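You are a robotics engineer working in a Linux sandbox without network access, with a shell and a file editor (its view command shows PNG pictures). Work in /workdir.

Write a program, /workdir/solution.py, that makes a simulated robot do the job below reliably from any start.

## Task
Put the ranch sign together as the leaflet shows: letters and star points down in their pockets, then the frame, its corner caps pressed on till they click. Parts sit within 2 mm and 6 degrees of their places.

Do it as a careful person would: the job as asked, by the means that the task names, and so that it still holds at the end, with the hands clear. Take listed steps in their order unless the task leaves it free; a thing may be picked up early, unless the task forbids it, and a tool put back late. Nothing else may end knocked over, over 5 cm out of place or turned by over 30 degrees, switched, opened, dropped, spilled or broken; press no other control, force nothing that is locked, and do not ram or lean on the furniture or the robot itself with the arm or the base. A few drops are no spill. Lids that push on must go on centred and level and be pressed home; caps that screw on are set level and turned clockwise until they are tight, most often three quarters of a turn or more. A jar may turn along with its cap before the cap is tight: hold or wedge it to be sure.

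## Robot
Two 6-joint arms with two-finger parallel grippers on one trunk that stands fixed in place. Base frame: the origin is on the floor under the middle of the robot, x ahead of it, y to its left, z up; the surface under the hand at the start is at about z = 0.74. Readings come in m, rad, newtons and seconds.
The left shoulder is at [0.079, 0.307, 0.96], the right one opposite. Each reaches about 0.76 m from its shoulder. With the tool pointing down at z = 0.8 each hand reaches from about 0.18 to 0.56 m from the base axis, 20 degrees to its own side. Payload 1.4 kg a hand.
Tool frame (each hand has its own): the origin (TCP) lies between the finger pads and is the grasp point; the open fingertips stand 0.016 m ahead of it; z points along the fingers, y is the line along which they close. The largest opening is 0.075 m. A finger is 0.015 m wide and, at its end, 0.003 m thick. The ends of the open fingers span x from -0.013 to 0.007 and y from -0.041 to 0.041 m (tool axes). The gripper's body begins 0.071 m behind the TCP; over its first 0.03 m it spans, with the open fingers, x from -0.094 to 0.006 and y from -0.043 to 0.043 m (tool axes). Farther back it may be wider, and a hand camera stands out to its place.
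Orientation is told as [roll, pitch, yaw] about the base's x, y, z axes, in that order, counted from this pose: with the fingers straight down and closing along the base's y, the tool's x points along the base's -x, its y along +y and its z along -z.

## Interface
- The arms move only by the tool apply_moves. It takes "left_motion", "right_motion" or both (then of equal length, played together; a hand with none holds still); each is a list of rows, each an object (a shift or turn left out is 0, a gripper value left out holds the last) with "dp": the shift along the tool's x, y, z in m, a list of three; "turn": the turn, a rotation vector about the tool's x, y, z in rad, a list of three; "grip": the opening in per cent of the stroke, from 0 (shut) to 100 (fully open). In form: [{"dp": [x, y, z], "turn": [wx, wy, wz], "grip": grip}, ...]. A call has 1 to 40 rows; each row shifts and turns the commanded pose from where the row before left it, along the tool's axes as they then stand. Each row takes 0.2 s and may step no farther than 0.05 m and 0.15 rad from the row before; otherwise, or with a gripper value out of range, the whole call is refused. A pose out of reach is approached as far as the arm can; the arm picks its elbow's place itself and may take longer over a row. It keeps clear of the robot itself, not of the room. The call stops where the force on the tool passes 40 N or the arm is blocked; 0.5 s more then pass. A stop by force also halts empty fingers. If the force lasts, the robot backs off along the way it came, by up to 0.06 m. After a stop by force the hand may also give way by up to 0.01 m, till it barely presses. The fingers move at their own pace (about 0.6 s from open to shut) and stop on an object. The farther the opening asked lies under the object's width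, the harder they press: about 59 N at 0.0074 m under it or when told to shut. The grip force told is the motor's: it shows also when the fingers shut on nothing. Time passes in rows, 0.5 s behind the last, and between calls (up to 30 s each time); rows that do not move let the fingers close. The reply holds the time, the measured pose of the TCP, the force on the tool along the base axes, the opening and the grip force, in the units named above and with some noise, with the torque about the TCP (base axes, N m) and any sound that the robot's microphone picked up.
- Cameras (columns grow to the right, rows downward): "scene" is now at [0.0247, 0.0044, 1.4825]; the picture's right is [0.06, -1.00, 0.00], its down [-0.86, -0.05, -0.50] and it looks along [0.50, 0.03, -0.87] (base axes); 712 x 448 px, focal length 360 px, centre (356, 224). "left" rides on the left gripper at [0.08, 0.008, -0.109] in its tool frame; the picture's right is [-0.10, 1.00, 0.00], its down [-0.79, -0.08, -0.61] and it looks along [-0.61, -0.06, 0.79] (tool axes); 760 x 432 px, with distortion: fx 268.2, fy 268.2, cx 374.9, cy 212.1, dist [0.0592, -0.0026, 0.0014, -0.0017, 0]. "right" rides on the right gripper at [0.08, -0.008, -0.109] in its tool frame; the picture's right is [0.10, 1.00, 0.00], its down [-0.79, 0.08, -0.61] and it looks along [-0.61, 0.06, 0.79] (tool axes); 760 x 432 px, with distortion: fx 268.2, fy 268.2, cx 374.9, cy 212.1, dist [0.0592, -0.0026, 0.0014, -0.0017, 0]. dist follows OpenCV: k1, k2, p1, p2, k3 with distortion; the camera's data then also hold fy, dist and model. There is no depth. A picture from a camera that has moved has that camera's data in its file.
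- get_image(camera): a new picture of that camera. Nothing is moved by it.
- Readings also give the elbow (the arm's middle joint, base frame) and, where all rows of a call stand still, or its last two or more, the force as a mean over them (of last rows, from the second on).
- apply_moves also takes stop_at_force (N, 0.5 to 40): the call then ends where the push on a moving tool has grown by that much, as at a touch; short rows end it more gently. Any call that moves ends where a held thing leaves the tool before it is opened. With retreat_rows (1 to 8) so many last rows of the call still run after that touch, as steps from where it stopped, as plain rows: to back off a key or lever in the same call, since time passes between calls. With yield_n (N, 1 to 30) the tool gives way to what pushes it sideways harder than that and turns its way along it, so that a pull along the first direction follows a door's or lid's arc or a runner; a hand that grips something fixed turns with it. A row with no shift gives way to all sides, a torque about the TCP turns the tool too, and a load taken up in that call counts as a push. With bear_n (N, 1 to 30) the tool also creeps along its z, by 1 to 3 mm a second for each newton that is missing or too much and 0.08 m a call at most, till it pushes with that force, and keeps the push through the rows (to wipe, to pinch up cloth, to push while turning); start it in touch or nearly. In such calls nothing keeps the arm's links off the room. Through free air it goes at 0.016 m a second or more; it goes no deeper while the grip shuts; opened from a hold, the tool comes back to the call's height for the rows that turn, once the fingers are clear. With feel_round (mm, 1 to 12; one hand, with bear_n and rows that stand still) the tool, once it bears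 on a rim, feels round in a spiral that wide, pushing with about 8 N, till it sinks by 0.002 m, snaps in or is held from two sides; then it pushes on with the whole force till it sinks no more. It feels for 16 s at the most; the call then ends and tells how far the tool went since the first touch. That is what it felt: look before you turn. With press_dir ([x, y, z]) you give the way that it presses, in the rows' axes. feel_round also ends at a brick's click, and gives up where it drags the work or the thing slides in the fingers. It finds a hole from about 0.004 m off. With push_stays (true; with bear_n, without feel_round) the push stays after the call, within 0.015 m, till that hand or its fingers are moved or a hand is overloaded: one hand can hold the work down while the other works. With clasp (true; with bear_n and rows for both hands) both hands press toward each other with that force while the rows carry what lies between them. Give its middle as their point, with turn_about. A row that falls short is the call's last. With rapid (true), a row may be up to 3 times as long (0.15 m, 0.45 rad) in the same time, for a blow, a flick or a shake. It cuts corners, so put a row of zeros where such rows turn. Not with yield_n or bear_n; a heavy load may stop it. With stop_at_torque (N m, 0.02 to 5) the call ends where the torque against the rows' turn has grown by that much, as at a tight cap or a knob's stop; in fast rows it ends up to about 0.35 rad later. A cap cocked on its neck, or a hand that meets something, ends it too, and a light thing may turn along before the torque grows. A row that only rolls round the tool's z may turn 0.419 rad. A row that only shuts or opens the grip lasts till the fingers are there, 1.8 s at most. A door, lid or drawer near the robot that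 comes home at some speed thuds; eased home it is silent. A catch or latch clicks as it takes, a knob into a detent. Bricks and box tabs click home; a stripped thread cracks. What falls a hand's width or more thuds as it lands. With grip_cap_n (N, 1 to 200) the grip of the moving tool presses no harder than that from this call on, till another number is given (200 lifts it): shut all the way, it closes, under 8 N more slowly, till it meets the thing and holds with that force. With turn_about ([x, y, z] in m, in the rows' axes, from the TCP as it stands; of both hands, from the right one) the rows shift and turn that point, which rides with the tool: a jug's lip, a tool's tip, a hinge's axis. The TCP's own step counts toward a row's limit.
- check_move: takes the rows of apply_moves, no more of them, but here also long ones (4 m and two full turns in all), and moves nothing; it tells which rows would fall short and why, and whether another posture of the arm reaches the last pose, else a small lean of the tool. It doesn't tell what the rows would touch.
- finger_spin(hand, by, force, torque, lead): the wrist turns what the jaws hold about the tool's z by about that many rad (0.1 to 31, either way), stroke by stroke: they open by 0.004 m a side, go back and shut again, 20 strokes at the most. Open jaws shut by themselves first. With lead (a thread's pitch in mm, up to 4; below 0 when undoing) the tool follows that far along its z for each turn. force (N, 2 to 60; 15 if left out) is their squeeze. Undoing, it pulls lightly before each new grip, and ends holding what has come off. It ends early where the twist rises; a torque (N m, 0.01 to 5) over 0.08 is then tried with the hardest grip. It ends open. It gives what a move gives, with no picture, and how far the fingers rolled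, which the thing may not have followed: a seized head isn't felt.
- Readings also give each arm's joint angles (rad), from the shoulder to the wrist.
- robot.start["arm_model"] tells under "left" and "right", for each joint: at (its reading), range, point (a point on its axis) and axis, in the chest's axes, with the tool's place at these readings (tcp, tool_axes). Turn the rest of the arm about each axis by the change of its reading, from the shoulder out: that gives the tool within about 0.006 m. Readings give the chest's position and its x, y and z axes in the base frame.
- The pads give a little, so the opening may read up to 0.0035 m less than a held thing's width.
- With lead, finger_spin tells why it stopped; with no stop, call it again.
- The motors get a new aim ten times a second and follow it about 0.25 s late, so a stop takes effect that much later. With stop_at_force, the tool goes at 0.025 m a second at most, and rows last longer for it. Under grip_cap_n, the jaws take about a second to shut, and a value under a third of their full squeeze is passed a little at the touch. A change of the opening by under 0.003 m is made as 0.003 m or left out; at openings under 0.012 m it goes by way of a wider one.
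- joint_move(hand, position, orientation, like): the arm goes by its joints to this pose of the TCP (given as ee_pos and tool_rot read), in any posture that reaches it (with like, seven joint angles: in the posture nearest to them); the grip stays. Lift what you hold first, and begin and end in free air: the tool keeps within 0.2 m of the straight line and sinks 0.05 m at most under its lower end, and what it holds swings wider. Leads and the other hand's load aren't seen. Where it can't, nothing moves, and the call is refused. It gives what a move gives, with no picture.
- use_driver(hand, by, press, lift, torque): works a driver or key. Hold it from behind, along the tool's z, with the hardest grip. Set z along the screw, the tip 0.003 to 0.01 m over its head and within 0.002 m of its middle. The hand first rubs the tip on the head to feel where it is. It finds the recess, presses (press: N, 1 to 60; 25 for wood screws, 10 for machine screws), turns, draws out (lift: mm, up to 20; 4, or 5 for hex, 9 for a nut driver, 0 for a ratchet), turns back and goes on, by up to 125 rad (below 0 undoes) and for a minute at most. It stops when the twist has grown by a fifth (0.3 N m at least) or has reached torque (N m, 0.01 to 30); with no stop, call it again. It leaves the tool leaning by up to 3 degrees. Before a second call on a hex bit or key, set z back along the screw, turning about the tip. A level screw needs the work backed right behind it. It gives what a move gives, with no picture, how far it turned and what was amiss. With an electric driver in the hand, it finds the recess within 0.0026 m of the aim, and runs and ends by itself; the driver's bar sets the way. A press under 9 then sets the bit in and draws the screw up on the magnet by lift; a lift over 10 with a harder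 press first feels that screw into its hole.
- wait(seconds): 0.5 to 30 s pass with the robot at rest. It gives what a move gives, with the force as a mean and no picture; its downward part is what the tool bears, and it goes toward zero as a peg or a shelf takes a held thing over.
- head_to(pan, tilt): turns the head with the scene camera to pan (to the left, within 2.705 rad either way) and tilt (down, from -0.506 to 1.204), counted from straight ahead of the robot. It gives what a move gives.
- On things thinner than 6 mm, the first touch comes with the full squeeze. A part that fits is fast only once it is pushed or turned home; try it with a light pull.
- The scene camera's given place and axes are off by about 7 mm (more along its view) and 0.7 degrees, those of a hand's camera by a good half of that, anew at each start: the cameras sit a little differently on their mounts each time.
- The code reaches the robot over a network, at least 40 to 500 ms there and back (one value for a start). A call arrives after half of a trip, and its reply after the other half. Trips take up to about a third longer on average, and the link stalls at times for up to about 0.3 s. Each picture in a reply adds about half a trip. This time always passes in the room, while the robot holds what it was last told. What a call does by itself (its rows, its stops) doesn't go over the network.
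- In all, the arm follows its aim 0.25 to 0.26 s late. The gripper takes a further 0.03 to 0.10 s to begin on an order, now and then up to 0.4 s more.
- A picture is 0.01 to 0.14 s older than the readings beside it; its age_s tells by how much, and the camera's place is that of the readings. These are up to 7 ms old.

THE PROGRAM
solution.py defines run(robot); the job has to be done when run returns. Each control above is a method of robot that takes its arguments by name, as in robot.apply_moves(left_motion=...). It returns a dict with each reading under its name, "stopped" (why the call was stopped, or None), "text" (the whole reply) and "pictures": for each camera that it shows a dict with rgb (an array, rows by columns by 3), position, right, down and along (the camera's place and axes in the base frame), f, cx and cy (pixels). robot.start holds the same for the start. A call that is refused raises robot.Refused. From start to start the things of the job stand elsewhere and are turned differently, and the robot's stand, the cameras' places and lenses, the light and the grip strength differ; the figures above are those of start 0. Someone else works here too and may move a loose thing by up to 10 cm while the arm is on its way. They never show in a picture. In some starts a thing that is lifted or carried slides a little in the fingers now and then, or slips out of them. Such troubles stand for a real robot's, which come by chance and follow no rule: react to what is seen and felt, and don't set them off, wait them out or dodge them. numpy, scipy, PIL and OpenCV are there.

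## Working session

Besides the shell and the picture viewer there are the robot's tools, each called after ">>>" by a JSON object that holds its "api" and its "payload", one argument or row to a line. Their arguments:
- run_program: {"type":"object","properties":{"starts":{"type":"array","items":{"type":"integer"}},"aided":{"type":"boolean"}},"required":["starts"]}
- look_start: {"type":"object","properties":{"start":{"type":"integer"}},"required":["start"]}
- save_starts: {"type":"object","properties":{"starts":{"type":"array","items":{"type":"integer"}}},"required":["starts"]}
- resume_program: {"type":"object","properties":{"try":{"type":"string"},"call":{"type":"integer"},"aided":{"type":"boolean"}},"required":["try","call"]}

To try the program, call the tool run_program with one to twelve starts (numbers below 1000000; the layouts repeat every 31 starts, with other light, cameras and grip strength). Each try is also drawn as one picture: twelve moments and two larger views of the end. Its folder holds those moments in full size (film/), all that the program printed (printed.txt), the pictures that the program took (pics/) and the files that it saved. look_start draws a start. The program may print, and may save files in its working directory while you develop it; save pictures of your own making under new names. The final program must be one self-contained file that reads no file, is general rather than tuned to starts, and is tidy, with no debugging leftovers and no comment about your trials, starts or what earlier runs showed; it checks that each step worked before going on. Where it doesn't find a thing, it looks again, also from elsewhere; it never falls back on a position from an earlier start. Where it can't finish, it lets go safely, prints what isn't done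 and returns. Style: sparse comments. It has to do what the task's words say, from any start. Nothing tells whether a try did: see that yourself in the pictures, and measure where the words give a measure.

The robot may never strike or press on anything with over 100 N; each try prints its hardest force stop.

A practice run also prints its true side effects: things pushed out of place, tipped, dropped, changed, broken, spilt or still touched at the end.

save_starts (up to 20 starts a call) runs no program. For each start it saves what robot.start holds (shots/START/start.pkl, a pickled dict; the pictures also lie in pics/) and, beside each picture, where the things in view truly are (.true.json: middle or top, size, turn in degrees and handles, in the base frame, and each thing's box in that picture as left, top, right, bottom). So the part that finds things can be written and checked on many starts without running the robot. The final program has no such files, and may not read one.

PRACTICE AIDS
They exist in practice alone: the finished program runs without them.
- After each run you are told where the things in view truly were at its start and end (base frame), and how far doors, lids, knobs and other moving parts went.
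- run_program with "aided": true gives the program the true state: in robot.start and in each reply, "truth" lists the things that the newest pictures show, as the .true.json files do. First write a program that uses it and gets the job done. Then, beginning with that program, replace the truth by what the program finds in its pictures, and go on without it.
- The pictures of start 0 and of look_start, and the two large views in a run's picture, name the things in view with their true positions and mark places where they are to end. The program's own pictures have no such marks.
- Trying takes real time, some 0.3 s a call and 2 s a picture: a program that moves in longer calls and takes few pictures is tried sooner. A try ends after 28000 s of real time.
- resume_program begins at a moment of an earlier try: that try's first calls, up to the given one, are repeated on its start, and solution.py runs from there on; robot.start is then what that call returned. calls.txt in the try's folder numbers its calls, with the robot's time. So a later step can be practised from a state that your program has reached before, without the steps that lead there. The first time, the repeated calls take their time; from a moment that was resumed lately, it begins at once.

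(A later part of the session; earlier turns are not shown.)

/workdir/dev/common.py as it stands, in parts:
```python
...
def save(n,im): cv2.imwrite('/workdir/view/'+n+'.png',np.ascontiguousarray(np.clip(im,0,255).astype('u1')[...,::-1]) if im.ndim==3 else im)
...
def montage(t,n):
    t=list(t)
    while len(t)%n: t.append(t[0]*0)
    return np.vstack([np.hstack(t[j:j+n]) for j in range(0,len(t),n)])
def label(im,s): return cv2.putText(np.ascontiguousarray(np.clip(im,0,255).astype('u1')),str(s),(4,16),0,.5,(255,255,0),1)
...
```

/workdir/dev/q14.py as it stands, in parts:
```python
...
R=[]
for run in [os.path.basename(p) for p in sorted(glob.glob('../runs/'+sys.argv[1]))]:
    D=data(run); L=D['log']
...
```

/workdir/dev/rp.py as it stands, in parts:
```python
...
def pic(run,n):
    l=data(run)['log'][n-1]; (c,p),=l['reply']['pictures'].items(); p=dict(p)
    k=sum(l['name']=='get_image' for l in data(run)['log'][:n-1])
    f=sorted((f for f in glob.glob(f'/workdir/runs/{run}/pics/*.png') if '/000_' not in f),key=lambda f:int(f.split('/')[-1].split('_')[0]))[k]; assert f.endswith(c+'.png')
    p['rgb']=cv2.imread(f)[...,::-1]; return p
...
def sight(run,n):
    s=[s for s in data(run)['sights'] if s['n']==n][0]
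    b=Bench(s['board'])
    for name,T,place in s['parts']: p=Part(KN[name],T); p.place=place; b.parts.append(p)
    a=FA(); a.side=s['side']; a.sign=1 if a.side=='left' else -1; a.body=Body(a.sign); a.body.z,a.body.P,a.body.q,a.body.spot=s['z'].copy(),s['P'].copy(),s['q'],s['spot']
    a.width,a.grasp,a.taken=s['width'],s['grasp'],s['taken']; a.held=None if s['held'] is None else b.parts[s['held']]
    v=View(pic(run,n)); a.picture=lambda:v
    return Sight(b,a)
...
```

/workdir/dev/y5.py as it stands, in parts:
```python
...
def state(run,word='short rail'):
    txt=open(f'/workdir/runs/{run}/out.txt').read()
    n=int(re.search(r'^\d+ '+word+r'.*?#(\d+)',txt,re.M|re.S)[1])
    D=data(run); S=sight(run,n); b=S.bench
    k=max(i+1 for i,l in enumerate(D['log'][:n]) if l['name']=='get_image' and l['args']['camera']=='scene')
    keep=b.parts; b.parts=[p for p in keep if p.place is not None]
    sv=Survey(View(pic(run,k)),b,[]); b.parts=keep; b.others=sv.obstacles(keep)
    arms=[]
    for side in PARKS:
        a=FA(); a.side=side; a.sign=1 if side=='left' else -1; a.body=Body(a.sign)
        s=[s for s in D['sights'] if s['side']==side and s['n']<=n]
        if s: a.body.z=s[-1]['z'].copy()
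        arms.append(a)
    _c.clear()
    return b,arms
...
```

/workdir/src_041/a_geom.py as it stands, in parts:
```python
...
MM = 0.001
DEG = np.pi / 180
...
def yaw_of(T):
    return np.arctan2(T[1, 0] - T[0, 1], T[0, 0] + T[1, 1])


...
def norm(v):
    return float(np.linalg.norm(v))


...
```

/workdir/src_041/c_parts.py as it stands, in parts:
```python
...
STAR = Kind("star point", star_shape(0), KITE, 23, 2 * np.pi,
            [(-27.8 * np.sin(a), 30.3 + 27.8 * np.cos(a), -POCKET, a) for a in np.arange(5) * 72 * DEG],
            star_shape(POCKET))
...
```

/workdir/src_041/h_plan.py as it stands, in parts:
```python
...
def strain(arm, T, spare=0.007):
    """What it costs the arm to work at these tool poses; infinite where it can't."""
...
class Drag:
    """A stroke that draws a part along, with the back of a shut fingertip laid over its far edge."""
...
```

View /workdir/view/a.png

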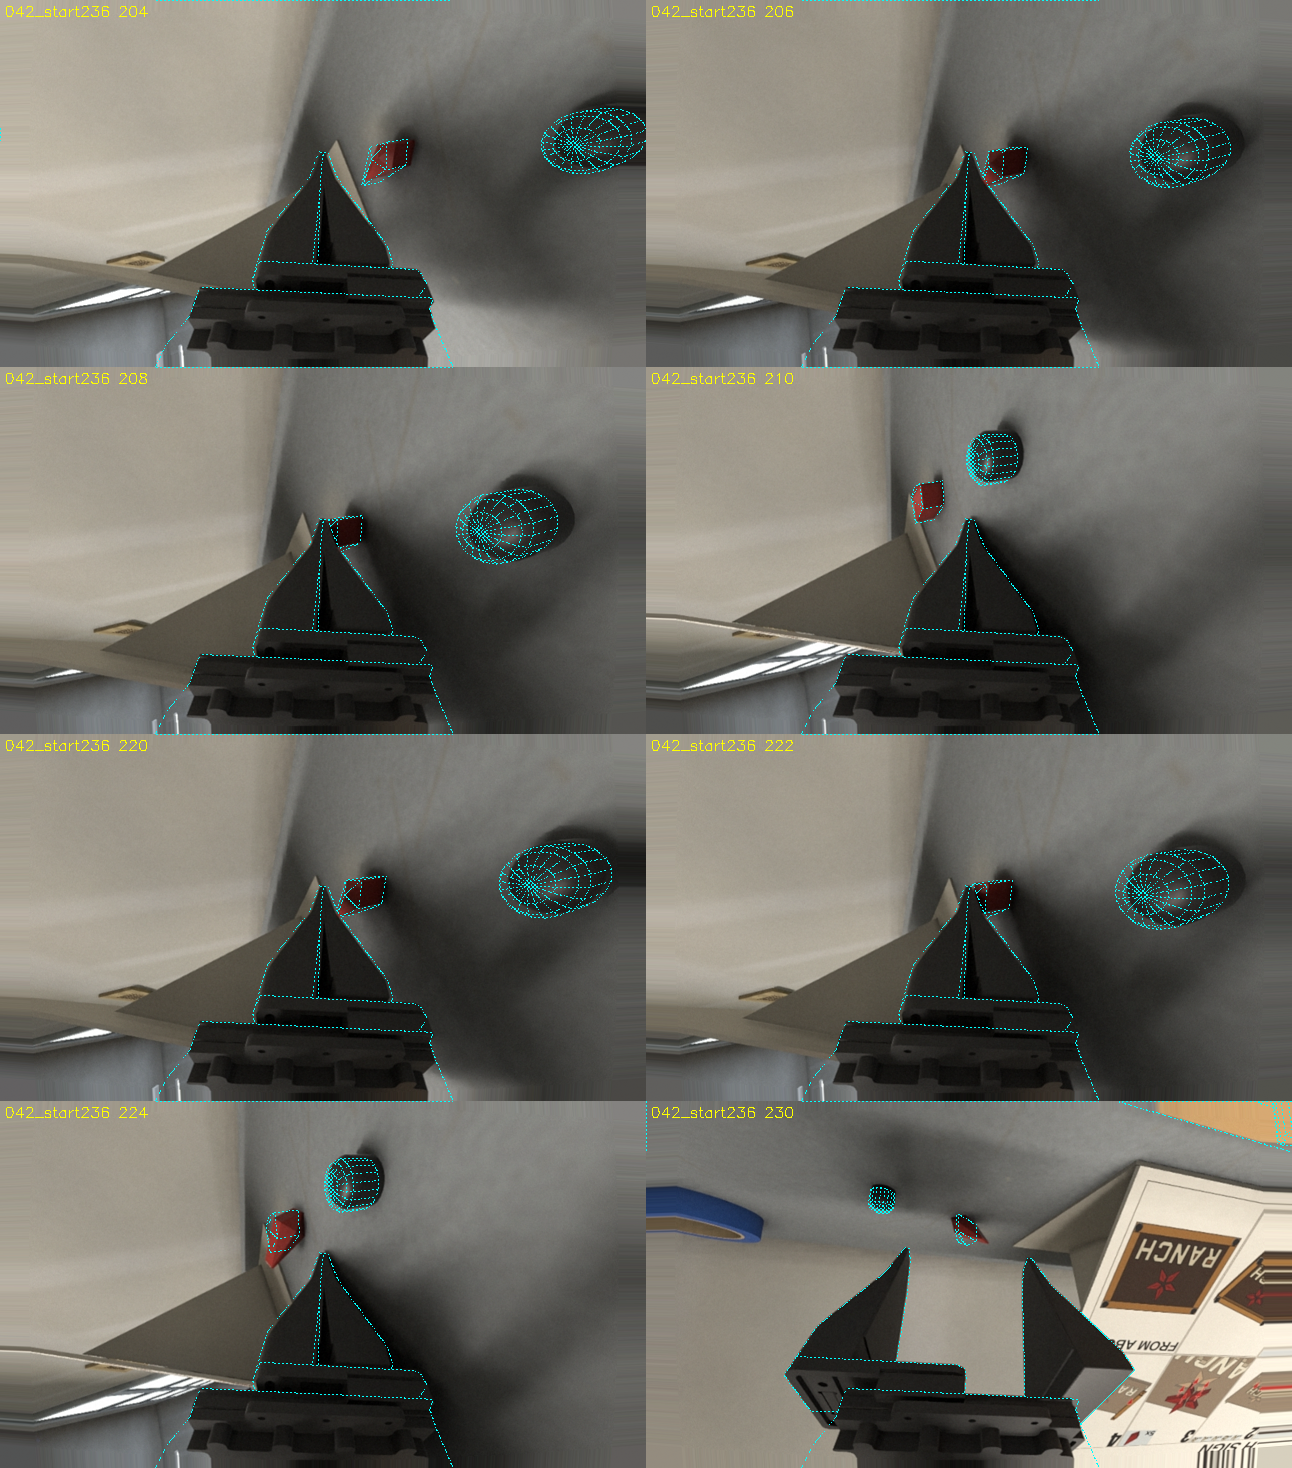

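```bash
cd /workdir/runs; grep -H "DRAG" 0[2-4]*/out.txt | grep -v "^041" | sed -e 's/#[0-9]* //g' -e 's/b0\.[0-9]*\/[0-9]* //g' -e 's/p[01]\.[0-9]*\/[0-9]* \[[^]]*\]//g' -e 's/over \[[^]]*\]//' -e 's/\/out.txt//' | cut -c1-170 | tail -60
```

```text
021_start81:424 DRAG star point right 60 [ 0.78 -0.189] [ 0.197 -2.256 21.806] (via 21 0 )    on [-1.644 -1.29 -2.624] off [-53.821 -29.081 -21.128]
021_start81:453 DRAG star point right 63 [ 0.784 -0.192] [ 0.197 -2.256 21.806]    on [ 0.19 -0.679 -2.782] off [-53.33 -28.786 -21.443]
021_start81:482 DRAG star point right 63 [ 0.787 -0.193] [ 0.197 -2.256 21.806]    on [-1.19 -1.067 -2.132] off [-52.832 -28.095 -21.021]
021_start81:510 DRAG star point right 63 [ 0.787 -0.194] [ 0.197 -2.256 21.806]    on [ 0.191 -0.777 -2.286] off [-43.415 -24.564 -0.736]
021_start81:539 DRAG star point right 52 [ 0.748 -0.213] [ 7.788 1.775 17.5 ]    on [ 0.079 -0.242 -1.697] off [-47.265 -17.361 -0.788]
021_start81:569 DRAG star point right 40 [ 0.701 -0.23 ] [ 7.788 1.775 17.5 ] d1.9    on [-0.453 0.948 -1.702] off [-49.086 -16.741 -2.314]
021_start81:980 DRAG cap right 47 [ 0.74 -0.284] [ 8.363 -1.495 13.7 ] (via 21 0 )    on [-1.415 -0.522 -1.313] off [-49.269 8.988 1.486]
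026_start36:709 DRAG long rail left 52 [0.625 0.154] [-160. -11. 16.] d3.7    on [ 4.009 -1.215 4.765] off [-2.021 24.72 8.069]
026_start36:735 DRAG long rail left 56 [0.623 0.183] [-160. -11. 16.] d0.0    on [ 2.607 -2.359 4.337] off [ 2.415 29.388 5.614]
026_start45:393 DRAG star point right 30 [ 0.65 -0.273] [10.85 -8.1 17.5 ]    on [-1.615 0.295 -1.795] off [-54.137 7.568 -4.481]
026_start45:839 DRAG cap left 40 [0.587 0.035] [-8. -3.922 18.876] (resync [ 8. 15.4 15.7 -1.2 1.6 -1.5] )
027_start47:186 DRAG A right 30 [ 0.644 -0.441] [-13.125 3.25 18. ]    on [-1.546 -0.556 -2.173] off [-45.559 23.836 -0.741]
027_start51:426 DRAG star point right 40 [ 0.69 -0.156] [-7.787 1.775 17.5 ]    on [-0.754 -1.135 -2.606] off [-49.423 -9.425 -0.491]
027_start51:714 DRAG long rail left 30 [0.598 0.151] [ 0. 11. 16.] d1.6    on [ 1.818 -0.259 1.157] off [-8.159 -2.971 9.045]
029_start100:209 DRAG long rail left 47 [0.672 0.596] [ 0. -11. 16.]    on [ 1.078 0.294 -1.33 ] off [-30.157 -37.122 1.892]
030_start100:195 DRAG long rail left 47 [0.672 0.596] [ 0. -11. 16.]    on [ 0.58 0.178 -0.625] off [-31.419 -36.84 1.913]
030_start131:315 DRAG long rail left 47 [0.679 0.606] [ 0. -11. 16.]    on [ 0.519 -0.245 -2.188] off [-30.324 -37.251 1.661]
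030_start131:352 DRAG long rail left 40 [0.651 0.577] [ 0. -11. 16.]    on [-0.454 0.867 -1.33 ] off [-35.38 -31.698 1.817]
030_start162:180 DRAG long rail left 47 [0.672 0.601] [ 0. -11. 16.]    on [-0.087 0.118 -1.246] off [-32.338 -37.875 1.226]
031_start193:422 DRAG star point right 52 [ 0.774 -0.17 ] [ 1.05 23.5 17.5 ]    on [-0.44 0.446 -3.777] off [-42.159 -23.941 0.047]
031_start193:676 DRAG long rail left 47 [0.681 0.605] [ 0. -11. 16.]    on [-0.179 -1.081 -1.291] off [-31.751 -37.376 1.863]
031_start67:942 DRAG cap right 60 [ 0.79 -0.178] [ 5.2 0. 15.5]    on [-1.722 1.088 -3.639] off [-57.637 -0.123 -16.721]
031_start67:974 DRAG cap right 56 [ 0.776 -0.179] [ 5.2 0. 15.5]    on [-0.485 1.337 -3.57 ] off [-50.448 -0.706 -1.797]
031_start82:640 DRAG star point right 40 [ 0.684 -0.169] [-7.787 1.775 17.5 ]    on [-0.373 -0.968 -2.233] off [-49.181 -9.518 -0.257]
033_start138:551 DRAG star point right 30 [ 0.662 -0.247] [10.85 -8.1 17.5 ]    on [-0.729 -0.522 -1.955] off [-54.105 9.273 -3.162]
033_start139:604 DRAG star point right 63 [ 0.595 -0.038] [-11.4 -22.483 14.849] (resync [ 1. -8.4 2.4 0.3 0.1 0.7] )
033_start139:684 DRAG star point right 30 [ 0.622 -0.076] [-13.205 -11.229 15.591] d2.3    on [ 4.463 -3.143 -5.305] off [-12.586 -25.915 -3.295]
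033_start139:716 DRAG star point left 66 [ 0.605 -0.097] [ 5.26 -4.804 25.008] d2.6    on [-0.225 1.251 -3.633] off [ -1.943 33.196 -11.377]
033_start139:756 DRAG star point left 66 [ 0.606 -0.097] [ 5.26 -4.804 25.008] d2.9   
033_start139:787 DRAG star point left 66 [ 0.605 -0.097] [ 5.26 -4.804 25.008] d2.4    on [-0.625 -0.418 -4.21 ] off [-1.734 33.094 -9.95 ]
033_start139:827 DRAG star point left 66 [ 0.606 -0.098] [ 5.26 -4.804 25.008] d1.9   
033_start139:858 DRAG star point left 66 [ 0.606 -0.098] [ 5.26 -4.804 25.008] d2.0    on [-1.081 2.413 -6.831] off [-1.455 33.543 -9.855]
042_start231:423 DRAG star point right 30 [ 0.646 -0.26 ] [10.85 -8.1 17.5 ]    on [-0.215 1.45 -1.421] off [-52.618 9.801 -3.618]
042_start234:442 DRAG star point right 56 [0.726 0.001] [-0.263 -0.275 21.475]    on [-0.367 -0.323 -3.265] off [-47.548 -37.275 -20.557]
042_start234:474 DRAG star point right 56 [ 0.72 -0.015] [ 6.1 4.8 20.727]    on [-0.16 0.157 -2.758] off [-38.21 -32.37 -1.036]
042_start234:502 DRAG star point right 40 [ 0.681 -0.041] [ 6.1 4.8 20.727] d0.5    on [-0.49 0.779 -2.915] off [-38.564 -31.192 -1.706]
042_start234:531 DRAG star point right 30 [ 0.641 -0.07 ] [ 6.1 4.8 20.727] d1.4    on [-0.668 -0.938 -1.697] off [-40.542 -31.543 -3.397]
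042_start234:559 DRAG star point right 30 [ 0.595 -0.099] [ 6.1 4.8 20.727]    on [ 0.478 -0.819 -1.715] off [-47.074 -25.422 -4.157]
042_start235:207 DRAG H right 60 [ 0.735 -0.174] [-20. -26. 18.]    on [-1.071 -0.792 -3.843] off [-47.792 -17.602 -2.374]
042_start235:978 DRAG cap right 56 [ 0.735 -0.073] [ 4.438 2.603 15.5 ]    on [-0.538 -0.636 -0.709] off [-43.301 -25.762 -0.369]
042_start235:1011 DRAG cap right 47 [ 0.698 -0.095] [ 8.179 2.658 13.7 ]    on [ 0.37 0.168 -0.293] off [-47.677 -16.09 0.732]
042_start236:429 DRAG star point right 66 [ 0.784 -0.181] [ 0. -8.2 22.8] (via 21 0 )    on [-0.854 -0.068 -3.153] off [-51.797 -27.96 -22.221]
042_start236:459 DRAG star point right 66 [ 0.786 -0.18 ] [ 0.197 -2.256 21.806]    on [ 0.047 -0.706 -2.815] off [-51.715 -28.469 -21.641]
042_start236:488 DRAG star point right 66 [ 0.78 -0.192] [ -8.293 -17.362 18.112]   
042_start236:507 DRAG star point right 66 [ 0.778 -0.194] [-4.123 10.542 20.234]   
042_start236:531 DRAG star point right 66 [ 0.782 -0.192] [ 5.26 4.804 25.008]   
042_start236:550 DRAG star point right 66 [ 0.78 -0.192] [ -8.293 -17.362 18.112]   
042_start236:569 DRAG star point right 63 [ 0.778 -0.184] [ 0.131 -4.237 22.137] (via 21 0 )   
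042_start236:790 DRAG star point right 66 [ 0.781 -0.192] [ 5.26 4.804 25.008]   
042_start236:814 DRAG star point right 66 [ 0.78 -0.191] [ -9.336 -19.067 17.582]   
042_start236:837 DRAG star point right 66 [ 0.779 -0.192] [ -8.293 -17.362 18.112]   
042_start236:857 DRAG star point right 66 [ 0.78 -0.192] [ -9.336 -19.067 17.582]   
042_start236:926 DRAG star point right 66 [ 0.776 -0.193] [-4.123 10.542 20.234]   
042_start236:945 DRAG star point right 66 [ 0.779 -0.195] [ 5.26 4.804 25.008]   
042_start236:1017 DRAG star point right 66 [ 0.78 -0.193] [ 5.26 4.804 25.008]   
042_start236:1040 DRAG star point right 66 [ 0.778 -0.193] [-0.995 5.426 21.825]   
042_start236:1156 DRAG star point right 66 [ 0.777 -0.193] [ 5.26 4.804 25.008]   
042_start237:502 DRAG star point left 30 [0.503 0.198] [ 6.1 -4.8 20.727] d1.6    on [-5.17 0.229 -5.682] off [-41.506 41.655 -9.044]
042_start237:762 DRAG star point right 40 [ 0.68 -0.136] [-7.787 1.775 17.5 ]    on [ 0.21 -1.002 -2.477] off [-48.541 -8.44 -0.583]
042_start237:855 DRAG star point right 30 [ 0.417 -0.085] [ 6.1 3.726 14.878] d1.8    on [-0.666 -0.53 -0.781] off [-41.784 -34.009 -3.5 ]
```

```bash
cd /workdir/dev; grep -n -E "TROUBLE|FAIL|LOOSE|SLID|RULED|OTHER|DRAG|TAMP|resync|STOP" ../runs/042_start23[0-57]/out.txt | sed -e 's/^..\/runs\///' -e 's/\/out.txt//' | cut -c1-230
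```

```text
042_start230:48:  try 0 (resync [ 4.7 4.8 5.7 -1.1 0.9 0.1] )
042_start230:68:  try 1 #326 b0.64/1156 d0.4 h0.61|0.72 SLID [-0.8 0.8 -0.7 0.7 10.2 -0.1]  [0. 0. 0. 0. 0. 0.] (-3.6 0.8 0.4) S(5.0 0.5 1.1) (3.6 1.7 -0.2) (-3.6 0.8 0.8) S(3.1 0.4 -2.4) (0.4 0.6 -5.9) (-1.3 0.6 -6.8) (-1.7 0.1 -
042_start231:39:423 DRAG star point right 30 [ 0.646 -0.26 ] [10.85 -8.1 17.5 ] #205 b0.00/0 p0.85/204 [-0. 2.1 -1.6] #207 p0.63/164 [-0.1 -0.6 -0.2] over [-1.095 4.094 10.044] on [-0.215 1.45 -1.421] #209 off [-52.618 9.801 -3.61
042_start231:51:  try 0 STOP stopped in row 6 (left hand): the held thing left the tool; the commanded pose is now the measured one
042_start231:53:TROUBLE stopped in row 6 (left hand): the held thing left the tool; the commanded pose is now the measured one
042_start231:86:  try 0 #432 b0.63/1083 d2.8 h0.50|0.80 SLID [ 2.7 -0. -8.7 0.3 -1.1 -0.4]  [ 0. -0. 0. 0. 0. 0.] (-4.6 1.5 0.0) S(2.9 -0.6 -2.1) (1.2 0.2 -5.2) HEARD snap (-2.2 -0.6 -10.3) (-0.6 0.3 -7.4) HOME
042_start233:37:#197 b0.72/827 d1.3 h0.38|0.46 SLID [-3.2 1.2 4.6 0.6 2.1 -0.9]  [ 0. 0. -0. 0. 0. 0.] down [-0. 1.4 -3.3 0.2 0.2 0.4]
042_start233:72:  try 0 #367 b0.60/1165 d1.0 h0.60|0.75 SLID [-1.4 0. -2.2 -0.2 -4.1 -0. ]  [ 0. -0. 0. 0. 0. 0.] (-1.9 -0.4 0.1) S(4.1 -0.4 -0.7) (2.0 -0.4 -5.9) HEARD snap (-0.6 -0.3 -8.9) (0.5 -0.1 -7.7) HOME
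042_start234:29:  try 0 #148 b0.71/1062 d1.5 h0.73 [ 2.8 -0.5 -3.5 0.6 -2.6 0.6] end [ 1.1 0.4 3.2 -0.2 -0.2 0.3] FAIL
042_start234:30:  try 0 #152 b0.69/1083 d1.8 h0.70|0.69 [ 2.8 -0.5 -3.4 0.5 -2.7 0.6] end [-0.6 -0.5 3. -0.2 0.1 0.3] FAIL
042_start234:31:  try 0 #156 b0.69/1107 d1.3 h0.71 [ 2.9 -0.4 -3.6 0.4 -2.6 0.6] end [-1. -0.7 3.3 -0.2 0.3 0.3] FAIL
042_start234:33:TROUBLE the part doesn't go in
042_start234:48:442 DRAG star point right 56 [0.726 0.001] [-0.263 -0.275 21.475] #236 b0.00/0 p0.76/204 [-1.8 -3.7 -3.3] #238 p0.77/188 [-0.4 0.2 -0.3] over [-2.097 -1.666 7.846] on [-0.367 -0.323 -3.265] #240 off [-47.548 -37.27
042_start234:51:474 DRAG star point right 56 [ 0.72 -0.015] [ 6.1 4.8 20.727] #250 b0.00/0 p0.85/171 [-3.2 1.4 -3.1] #252 p0.77/164 [ 0.1 0. -0.2] over [ 0.23 -0.595 11.464] on [-0.16 0.157 -2.758] #254 off [-38.21 -32.37 -1.036]
042_start234:54:502 DRAG star point right 40 [ 0.681 -0.041] [ 6.1 4.8 20.727] #264 b0.77/90 d0.5 p0.65/147 [-3.5 1.6 0.7] #266 p0.56/138 [-0.1 0. -0. ] over [-0.591 0.099 9.915] on [-0.49 0.779 -2.915] #268 off [-38.564 -31.192 -
042_start234:57:531 DRAG star point right 30 [ 0.641 -0.07 ] [ 6.1 4.8 20.727] #278 b0.82/213 d1.4 p0.46/106 [-3.3 1.6 1.5] #280 p0.48/94 [ 0. -0. -0.1] over [-3.24 -2.469 5.545] on [-0.668 -0.938 -1.697] #282 off [-40.542 -31.543
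042_start234:60:559 DRAG star point right 30 [ 0.595 -0.099] [ 6.1 4.8 20.727] #292 b0.00/0 p0.79/138 [-4.1 -0.8 -0.2] #294 p0.73/138 [0.4 0.1 0.3] over [ 0.059 -1.422 10.776] on [ 0.478 -0.819 -1.715] #296 off [-47.074 -25.422 -4
042_start234:63:586 star point right lean 0 to None #306 b0.00/0 r [(0.85, 5), (0.85, 5), (0.83, 5), (0.55, 3)] OTHER LIE
042_start234:88:  try 3 (via 21 0 ) #425 b0.63/1142 d3.3 h0.54|0.60 SLID [-1.1 -0.6 0.4 -1.4 0.9 0.3]  [-0. -0. -0. 0. 0. 0.] (-5.9 -1.0 -0.4) S(2.7 0.2 -0.8) (1.4 0.8 -16.0) (0.9 1.3 -9.7) (-1.4 1.6 -15.1) end [-1.6 2.5 -1.6 5.6 
042_start235:18:207 DRAG H right 60 [ 0.735 -0.174] [-20. -26. 18.] #104 b0.00/0 p0.65/302 [ 0.7 4.4 -3.4] #106 p0.50/222 [-0.6 -0.5 0.1] over [-0.707 -0.864 14.703] on [-1.071 -0.792 -3.843] #108 off [-47.792 -17.602 -2.374]
042_start235:44:#244 b0.70/864 d1.3 h0.43|0.54 SLID [-3.8 0.7 5.3 1. 0. 0.2]  [ 0. 0. -0. 0. 0. 0.] down [-0.6 -0.3 0.8 -0.4 0. -0.1]
042_start235:46:  try 0 #259 b0.71/1283 d1.4 h0.67|0.72 [ 0.8 0.1 -1.2 0.1 -1.9 -0.5] end [-2.2 0.7 2.1 0.3 0.6 0.2] FAIL
042_start235:82:  try 1 #437 b0.64/1260 d2.1 h0.54|0.83 SLID [ 1.9 0.1 -8.3 -0.2 -0.8 0.3]  [ 0. -0. -0. 0. 0. 0.] (-4.8 0.1 -0.0) S(2.4 0.7 -1.4) (1.3 0.4 -6.5) HEARD snap (-0.4 0.1 -8.6) (-0.8 0.7 -7.9) HOME
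042_start235:87:978 DRAG cap right 56 [ 0.735 -0.073] [ 4.438 2.603 15.5 ] #466 b0.00/0 p1.00/54 [2.6 0.3 0. ] #468 p0.91/50 [ 1.1 -1. 0. ] over [-5.145 -1.29 5.543] on [-0.538 -0.636 -0.709] #470 off [-43.301 -25.762 -0.369]
042_start235:90:1011 DRAG cap right 47 [ 0.698 -0.095] [ 8.179 2.658 13.7 ] #480 b0.00/0 p0.93/51 [ 0.3 -0.6 -0. ] #482 p1.00/64 [ 0.7 -0.8 -0. ] over [-2.147 -0.322 10.168] on [ 0.37 0.168 -0.293] #484 off [-47.677 -16.09 0.732]
042_start237:35:LOOSE star point 
042_start237:39:TROUBLE the part isn't where it was
042_start237:52:502 DRAG star point left 30 [0.503 0.198] [ 6.1 -4.8 20.727] #256 b0.76/1014 d1.6 p0.50/78 [ 6.8 1.5 -1.2] #258 p0.19/40 [0. 0. 0.] over [-0.39 -0.069 9.012] on [-5.17 0.229 -5.682] #260 off [-41.506 41.655 -9.044]
042_start237:56:TROUBLE the fingers didn't close on the part
042_start237:61:(resync [-1.5 -9.4 3.3 0. -0.1 0.2] )
042_start237:68:651 star point right lean 0 to None #330 b0.93/299 d1.0 r [(0.74, 5), (0.74, 5), (0.74, 5), (0.4, 3)] #332 b0.89/226 d0.6 p0.80/109 [-0.5 0.2 -3.3] over [1.4 0.4 0.2] #335 p0.64/114 [ 0.2 -0.4 -0.1] miss [-0.2 1. 1
042_start237:70:TROUBLE stopped in row 1 (right hand): the held thing left the tool; the commanded pose is now the measured one
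042_start237:73:687 star point right lean 10 to None #346 b0.89/560 d1.4 r [(0.74, 5), (0.74, 5), (0.48, 3), (0.44, 3)] #348 b0.90/394 d0.4 p0.80/120 [ 0.9 -0.4 -2.8] over [ 0.3 -0.9 -1. ] #351 p0.36/82 [0. 0. 0.] miss [-1.6 0.1 0
042_start237:75:TROUBLE stopped in row 1 (right hand): the held thing left the tool; the commanded pose is now the measured one
042_start237:77:718 EXAMINE star point [ 0.414 -0.086] (resync [ 0.9 12. 0.6 -0.7 0.2 0.1] )
042_start237:79:725 star point right lean 20 to None #363 b0.91/757 d1.2 r [(0.55, 5), (0.45, 3), (0.23, 6), (0.19, 3)] lean 0.56 2 #365 b0.92/621 d0.5 p0.67/135 [ 0.4 -0.4 -2.5] over [2. 1.8 0.5] #368 p0.64/98 [ 0. -0.1 0.3] miss
042_start237:81:TROUBLE stopped in row 1 (right hand): the held thing left the tool; the commanded pose is now the measured one
042_start237:84:762 DRAG star point right 40 [ 0.68 -0.136] [-7.787 1.775 17.5 ] #379 b0.00/0 p0.92/255 [ 2.2 -4.2 -4.2] #381 p0.67/199 [-0.1 0.1 0. ] over [-0.554 -0.696 8.894] on [ 0.21 -1.002 -2.477] #383 off [-48.541 -8.44 -0.
042_start237:87:795 star point right lean 46 to None (resync [ 8.3 -1. 5.1 0.8 0.9 -0.6] )
042_start237:90:823 star point left lean 0 to 1 (resync [-4.2 -7.5 -3. 0.5 -0.1 -0. ] )
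042_start237:94:855 DRAG star point right 30 [ 0.417 -0.085] [ 6.1 3.726 14.878] #427 b0.80/387 d1.8 p0.57/98 [ 0.9 0.6 -0.7] #429 p0.52/96 [-0.1 0.1 0.1] over [-0.99 -1.12 10.178] on [-0.666 -0.53 -0.781] #431 off [-41.784 -34.00
042_start237:101:935 star point right lean 0 to None #463 b0.76/1219 d1.2 r [(0.74, 5), (0.74, 5), (0.71, 5), (0.46, 3)] OTHER LIE
042_start237:115:  try 0 (resync [ 5.6 0.8 7.6 -0.7 1.5 0.3] )
```

```bash
cd /workdir/dev; cat > z3.py <<'E'
from rp import *
t=[]
for n,c in ((224,(330,150)),(230,(380,150)),(232,(420,190)),(237,(380,150)),(239,(420,190)),(246,(380,150)),(248,(420,190)),(262,(420,190))):
    im=pic('042_start236',n)['rgb']
    im=im[max(c[1]-70,0):c[1]+70,c[0]-105:c[0]+105]
    t.append(label(cv2.resize(np.ascontiguousarray(im),None,fx=3,fy=3,interpolation=cv2.INTER_CUBIC),str(n)))
save('a',montage(t,2))
E
python z3.py; sed -n 60,160p ../src/c_parts.py
```

```text
        self.name, self.shape, self.period, self.whole = name, shape.done(), period, whole or self
        self.sunk = sunk.done() if sunk else self.shape
        self.outline, self.height = np.array(outline, float) * MM, height * MM
        self.radius = np.linalg.norm(self.outline, axis=1).max()
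        self.places = [flat(x * MM, y * MM, z * MM, yaw) for x, y, z, yaw in places]
        moments = cv2.moments(np.float32(outline))
        self.hub = np.array([moments["m10"], moments["m01"], 0]) / moments["m00"] * MM


def hull(points):
    return points[cv2.convexHull(np.float32(points), returnPoints=False)[:, 0]]


def tumbled(kind, down, onward, pinch, period=2 * np.pi):
    """The part lying with the side down underneath. Rolled over toward its -x, it gets to lie on the side onward."""
    z = -np.array(down) / norm(down)
    y = np.cross(onward, z) / norm(np.cross(onward, z))
    R, shape = np.array([np.cross(y, z), y, z]), Shape()
    V = kind.shape.V @ R.T
    origin = np.r_[(V.min(0) + V.max(0))[:2] / 2, V[:, 2].min()]
    shape.V, shape.faces = V - origin, list(kind.shape.faces)
    shape.face([list(np.flatnonzero(kind.shape.V[:, 2] == 0)[::-1])], shape.faces[0][1], 0)
    lie = Kind(kind.name, shape, hull(shape.V[:, :2] / MM), shape.V[:, 2].max() / MM, period, whole=kind)
    lie.pinches = [((R @ pinch - origin / MM)[1], heading) for heading in (90, 270)]
    return lie


def tumbled_rails(kind, half, lap_on_top):
    """The rail lying along y, on its side and on its back."""
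    steps = np.array([(8, half - 22.3), (0, half - 22.3), (0, half), (-8, half)])
    side = Shape().prism(np.vstack([steps, steps[::-1] * (1, -1)]) * (-1 if lap_on_top else 1), 0, 22, WOOD, WOOD_SIDE)
    back = rail_shape(half, not lap_on_top)
    back.V = back.V @ rz(np.pi / 2).T
    lies = [Kind(kind.name, side, box(8, half), 22, 2 * np.pi, whole=kind),
            Kind(kind.name, back, box(11, half), 16, np.pi, whole=kind)]
    for lie in lies:
        lie.pinches = [(50 - half, 90), (half - 50, 270)]
    return lies


LETTER_KINDS = [Kind(name, letter_shape(name, 0), LETTERS[name][0], 18, 2 * np.pi / (1 + (name in "NH")),
                     [(51 * (k - 2), -53.62, -POCKET, 0)], letter_shape(name, POCKET))
                for k, name in enumerate(LETTERS)]
STAR = Kind("star point", star_shape(0), KITE, 23, 2 * np.pi,
            [(-27.8 * np.sin(a), 30.3 + 27.8 * np.cos(a), -POCKET, a) for a in np.arange(5) * 72 * DEG],
            star_shape(POCKET))
SHORT = Kind("short rail", rail_shape(114, False), box(114, 11), 16, np.pi,
             [(x, 0, 0, np.pi / 2) for x in (149, -149)])
LONG = Kind("long rail", rail_shape(160, True), box(160, 11), 16, np.pi, [(0, y, 0, 0) for y in (103, -103)])
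CAP = Kind("cap", Shape().lathe([(9.9, 0), (9.9, 11.7), (8.6, 13.7), (5.2, 15.5), (0.5, 16)], IRON, IRON),
           circle(10), 16, 0, [(x, y, 16, 0) for x, y in PINS])
KINDS = LETTER_KINDS + [STAR, SHORT, LONG, CAP]
RAILS = (SHORT, LONG)
TUMBLED = [tumbled(CAP, (1, 0, 0), (0, 0, -1), (0, 0, 8)), tumbled(CAP, (0, 0, 1), (1, 0, 0), (0, 0, 8), 0)]
TUMBLED += [tumbled(STAR, down, onward, (0, y, 20)) for s in (-1, 1) for down, onward, y in (
    ((0.955 * s, 0.296, 0), (0, 0, -1), -16), ((0.434 * s, 0.134, 0.891), (0.955 * s, 0.296, 0), -8.2))]
TUMBLED += tumbled_rails(SHORT, 114, False) + tumbled_rails(LONG, 160, True)


def board_shape():
    pockets = [grown(LETTERS[k.name][0], 0.27) + k.places[0][:2, 3] / MM for k in LETTER_KINDS]
    pockets += [KITE_POCKET @ T[:2, :2].T + T[:2, 3] / MM for T in STAR.places]
    s = Shape().prism(box(178.9, 132.8), -17.5, -8.4, (205, 150, 90), (120, 80, 40))
    s.face([s.ring(box(140, 95), -POCKET)], (160, 100, 55), 2)
    return s.prism(box(160, 114.2), -8.4, 0, (105, 72, 52), (40, 22, 12), 3, pockets, -POCKET).done()


def pin_shape(foot):
    return Shape().lathe([(4, foot), (4, PIN_TOP - 1), (3, PIN_TOP)], (130, 100, 55), (235, 195, 135)).done()


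BOARD, PIN = board_shape(), {foot: pin_shape(foot) for foot in (0, 8, 16)}

# The left gripper's outlines as its camera sees them (tool axes, mm), each with the way it goes as the jaws open.
PALM = [(0, [(-0.1, -39.7, -70.7), (0.5, 42.9, -70.8), (-0.5, 42.9, -79.7), (-14.3, 52.2, -83.5),
             (-13.9, 53.2, -120), (-13.8, -47.8, -120), (-17.8, -47.1, -74.1), (2.4, -35.4, -75.6)]),
        (1, [(5.7, -35, -64.8), (7.9, -32.2, -64.5), (5.9, 23.9, -63.1), (4.1, 25.3, -69.1), (-23.5, 25.5, -69),
             (-18.2, -35.6, -70.2), (7.3, -34.9, -69.6)])]
FINGERS = [(-1, [(6, -0.2, 15.6), (6.2, -2.8, 15.5), (6.6, -7.4, -12.1), (6.9, -24.7, -54.2), (7, -24.6, -62.3),
                 (-44.3, -24.6, -62.4), (-46.7, 5.2, -62.5), (-52.3, -1.9, -40.8), (-17.5, -0.2, 1.6),
                 (-4.5, 0, 15.5)]),
           (1, [(6.2, 0.1, 14.9), (-4.4, 0.1, 15.3), (-17.6, 0.1, 0.9), (-45.1, 1.9, -30.6), (-40.6, -2.4, -61.8),
                (4, 25.4, -69.2), (6.2, 23.7, -49.7), (6.7, 7.5, -12.2), (6.3, 2.7, 15.7)])]


def gripper_shape(outlines, sign, width):
    s = Shape()
    for way, line in outlines:
        P = (np.array(line) * MM + (0, way * width / 2, 0)) * (1, sign, 1)
        facing = np.cross(P, np.roll(P, -1, 0)).sum(0) @ (lens_place(sign)[:3, 3] - P.mean(0)) > 0
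        s.face([s.points(P)[::1 if facing else -1]], (52, 50, 48), 0)
    return s.done()


def lens_place(sign):
    axes = [(-0.0979 * sign, 0.9952, 0), (-0.7862, -0.0774 * sign, -0.6131), (-0.6101, -0.06 * sign, 0.7901)]
    return tidy(pose(np.array(axes).T, (0.0803, 0.0079 * sign, -0.1088)))
```

View /workdir/view/a.png

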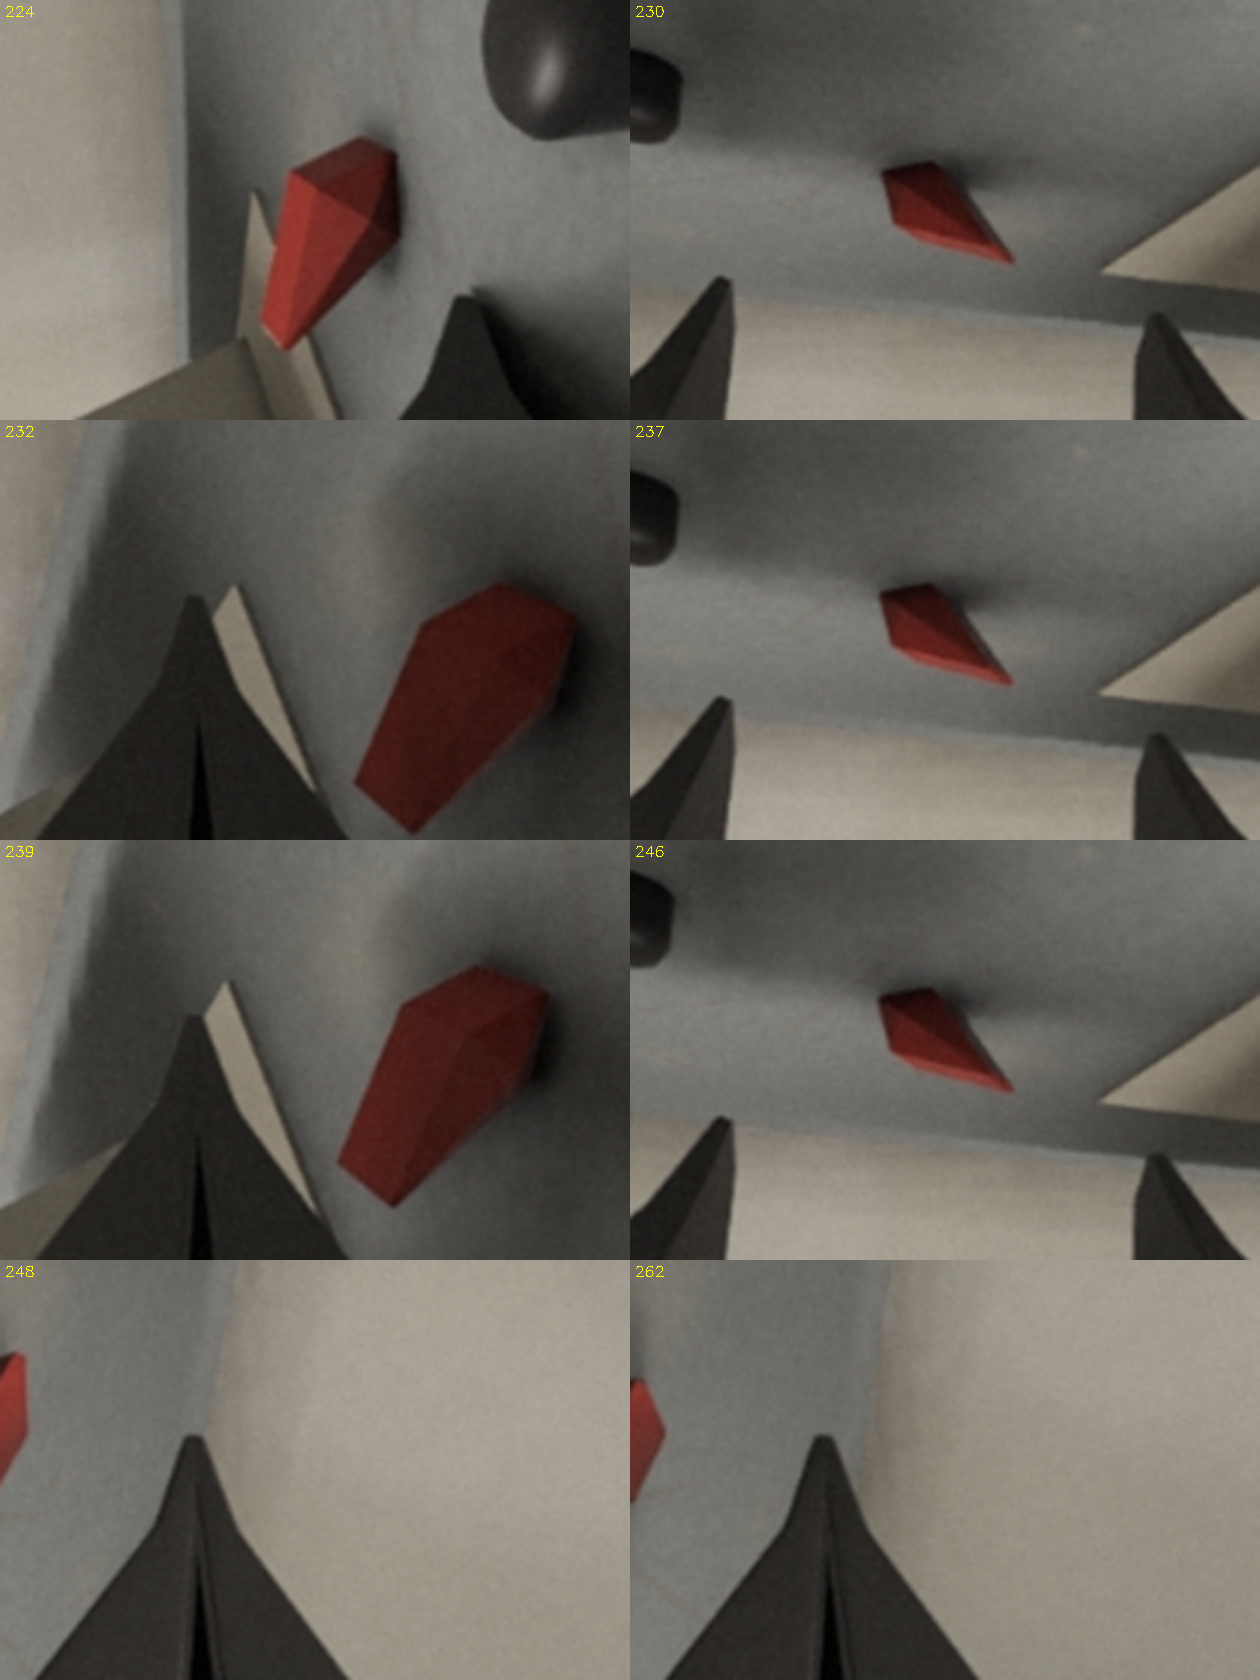

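```bash
cd /workdir/dev; cat common.py | head -30; cat > z4.py <<'E'
from rp import *
for run,n in (('042_start236',206),('042_start234',238)):
    S=sight(run,n); b,a=S.bench,S.arm
    part=min((p for p in b.parts if p.kind is STAR),key=lambda p:-p.T[0,3])
    print(run,part.T[:3,3],yaw_of(part.T)/DEG,a.body.shoulder+a.body.z[12:15], norm((part.T[:3,3]-a.body.shoulder-a.body.z[12:15])[:2]))
    for lean in (47,52,56,60,63,66,69):
        row=[]
        for side in (-1,1):
            best=(-99,0)
            for heading in range(-30,70,5):
                for beyond in np.arange(-20,30,1.):
                    d=Drag(part,a,heading*DEG,.05,lean*DEG,side,beyond*MM)
                    if np.isfinite(strain(a,d.start,0.001)):
                        best=max(best,(beyond,heading,tuple((d.touch*1e3).round(1))))
                    else: break
            row.append(best)
        print(lean,row)
E
python z4.py
```

```text
import os
os.environ['OMP_NUM_THREADS']=os.environ['OPENBLAS_NUM_THREADS']='1'
import glob,pickle,time,json,sys
def note(*a,**k): pass
def keep_sight(s): pass
def keep_rest(*a): pass
def mmdeg(T): return (to_vec(T)/spread(1,1,1,1,1,1)).round(1)
for _f in sorted(glob.glob('/workdir/src/*.py')): exec(compile(open(_f).read(),_f,'exec'))
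np.set_printoptions(suppress=True,precision=4,linewidth=200)
def save(n,im): cv2.imwrite('/workdir/view/'+n+'.png',np.ascontiguousarray(np.clip(im,0,255).astype('u1')[...,::-1]) if im.ndim==3 else im)
def pics(run):
    L=pickle.load(open(f'/workdir/runs/{run}/log.pkl','rb')); out={}
    for i,l in enumerate(L):
        if l['name']=='get_image':
            c=l['args']['camera']; p=dict(l['reply']['pictures'][c]); p.update(cam=c,tag=l.get('tag'),state=l['state'],cmd=l.get('cmd')); out[i]=p
    return out
def overlay(v,items,scale=2,roi=None,col=(0,255,255)):
    ids,_,_=v.paint(items)
    x0,y0,x1,y1=roi or (0,0,v.w,v.h)
    U,V=np.meshgrid((np.arange(int((x1-x0)*scale))+.5)/scale-.5+x0,(np.arange(int((y1-y0)*scale))+.5)/scale-.5+y0)
    im=v.read(np.stack([U,V],-1),v.rgb)
    k=ids[np.round((V+.5)*FINE-.5).astype(int).clip(0,ids.shape[0]-1),np.round((U+.5)*FINE-.5).astype(int).clip(0,ids.shape[1]-1)]
    e=(k!=np.roll(k,1,0))|(k!=np.roll(k,1,1)); e&=((np.arange(e.shape[0])[:,None]//2+np.arange(e.shape[1])//2)%2==0)
    im[e]=col; return im
def montage(t,n):
    t=list(t)
    while len(t)%n: t.append(t[0]*0)
    return np.vstack([np.hstack(t[j:j+n]) for j in range(0,len(t),n)])
def label(im,s): return cv2.putText(np.ascontiguousarray(np.clip(im,0,255).astype('u1')),str(s),(4,16),0,.5,(255,255,0),1)
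_COL=[(230,25,75),(60,180,75),(0,130,200),(245,130,48),(145,30,180),(70,200,200),(240,50,230),(128,128,0),(0,0,0),(128,0,0),(0,0,128),(128,128,128)]
042_start236 [ 0.7824 -0.1858  0.74  ] 6.702104074935063 [ 0.0516 -0.293   0.9607] 0.7385752285074333
47 [(-99, 0), (-99, 0)]
52 [(np.float64(-11.0), -5, (np.float64(10.8), np.float64(-8.1), np.float64(17.5))), (np.float64(-6.0), 35, (np.float64(1.0), np.float64(23.5), np.float64(17.5)))]
56 [(np.float64(9.0), -5, (np.float64(0.0), np.float64(-8.2), np.float64(22.8))), (np.float64(9.0), 25, (np.float64(0.2), np.float64(-2.3), np.float64(21.8)))]
60 [(np.float64(17.0), -5, (np.float64(0.0), np.float64(-8.2), np.float64(22.8))), (np.float64(16.0), 25, (np.float64(0.2), np.float64(-2.3), np.float64(21.8)))]
63 [(np.float64(21.0), -5, (np.float64(0.0), np.float64(-8.2), np.float64(22.8))), (np.float64(21.0), 25, (np.float64(0.2), np.float64(-2.3), np.float64(21.8)))]
66 [(np.float64(25.0), -5, (np.float64(0.0), np.float64(-8.2), np.float64(22.8))), (np.float64(25.0), 25, (np.float64(0.0), np.float64(-8.2), np.float64(22.8)))]
69 [(np.float64(28.0), -5, (np.float64(0.0), np.float64(-8.2), np.float64(22.8))), (np.float64(28.0), 25, (np.float64(0.0), np.float64(-8.2), np.float64(22.8)))]
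042_start234 [0.7238 0.0045 0.74  ] -115.76184270789581 [ 0.0686 -0.3063  0.9605] 0.7251455946357441
47 [(np.float64(-17.0), 15, (np.float64(-1.0), np.float64(23.5), np.float64(17.5))), (np.float64(-9.0), 45, (np.float64(-7.8), np.float64(1.8), np.float64(17.5)))]
52 [(np.float64(-3.0), 10, (np.float64(-1.0), np.float64(23.5), np.float64(17.5))), (np.float64(5.0), 45, (np.float64(-7.8), np.float64(1.8), np.float64(17.5)))]
56 [(np.float64(6.0), 10, (np.float64(-1.0), np.float64(23.5), np.float64(17.5))), (np.float64(23.0), 45, (np.float64(-0.2), np.float64(-2.3), np.float64(21.8)))]
60 [(np.float64(17.0), 30, (np.float64(-0.3), np.float64(-0.3), np.float64(21.5))), (np.float64(29.0), 55, (np.float64(0.0), np.float64(-8.2), np.float64(22.8)))]
63 [(np.float64(27.0), 25, (np.float64(-0.3), np.float64(-0.3), np.float64(21.5))), (np.float64(29.0), 60, (np.float64(0.0), np.float64(-8.2), np.float64(22.8)))]
66 [(np.float64(29.0), 25, (np.float64(-0.2), np.float64(-2.3), np.float64(21.8))), (np.float64(29.0), 60, (np.float64(0.0), np.float64(-8.2), np.float64(22.8)))]
69 [(np.float64(29.0), 30, (np.float64(-0.2), np.float64(-2.3), np.float64(21.8))), (np.float64(29.0), 65, (np.float64(0.0), np.float64(-8.2), np.float64(22.8)))]
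```

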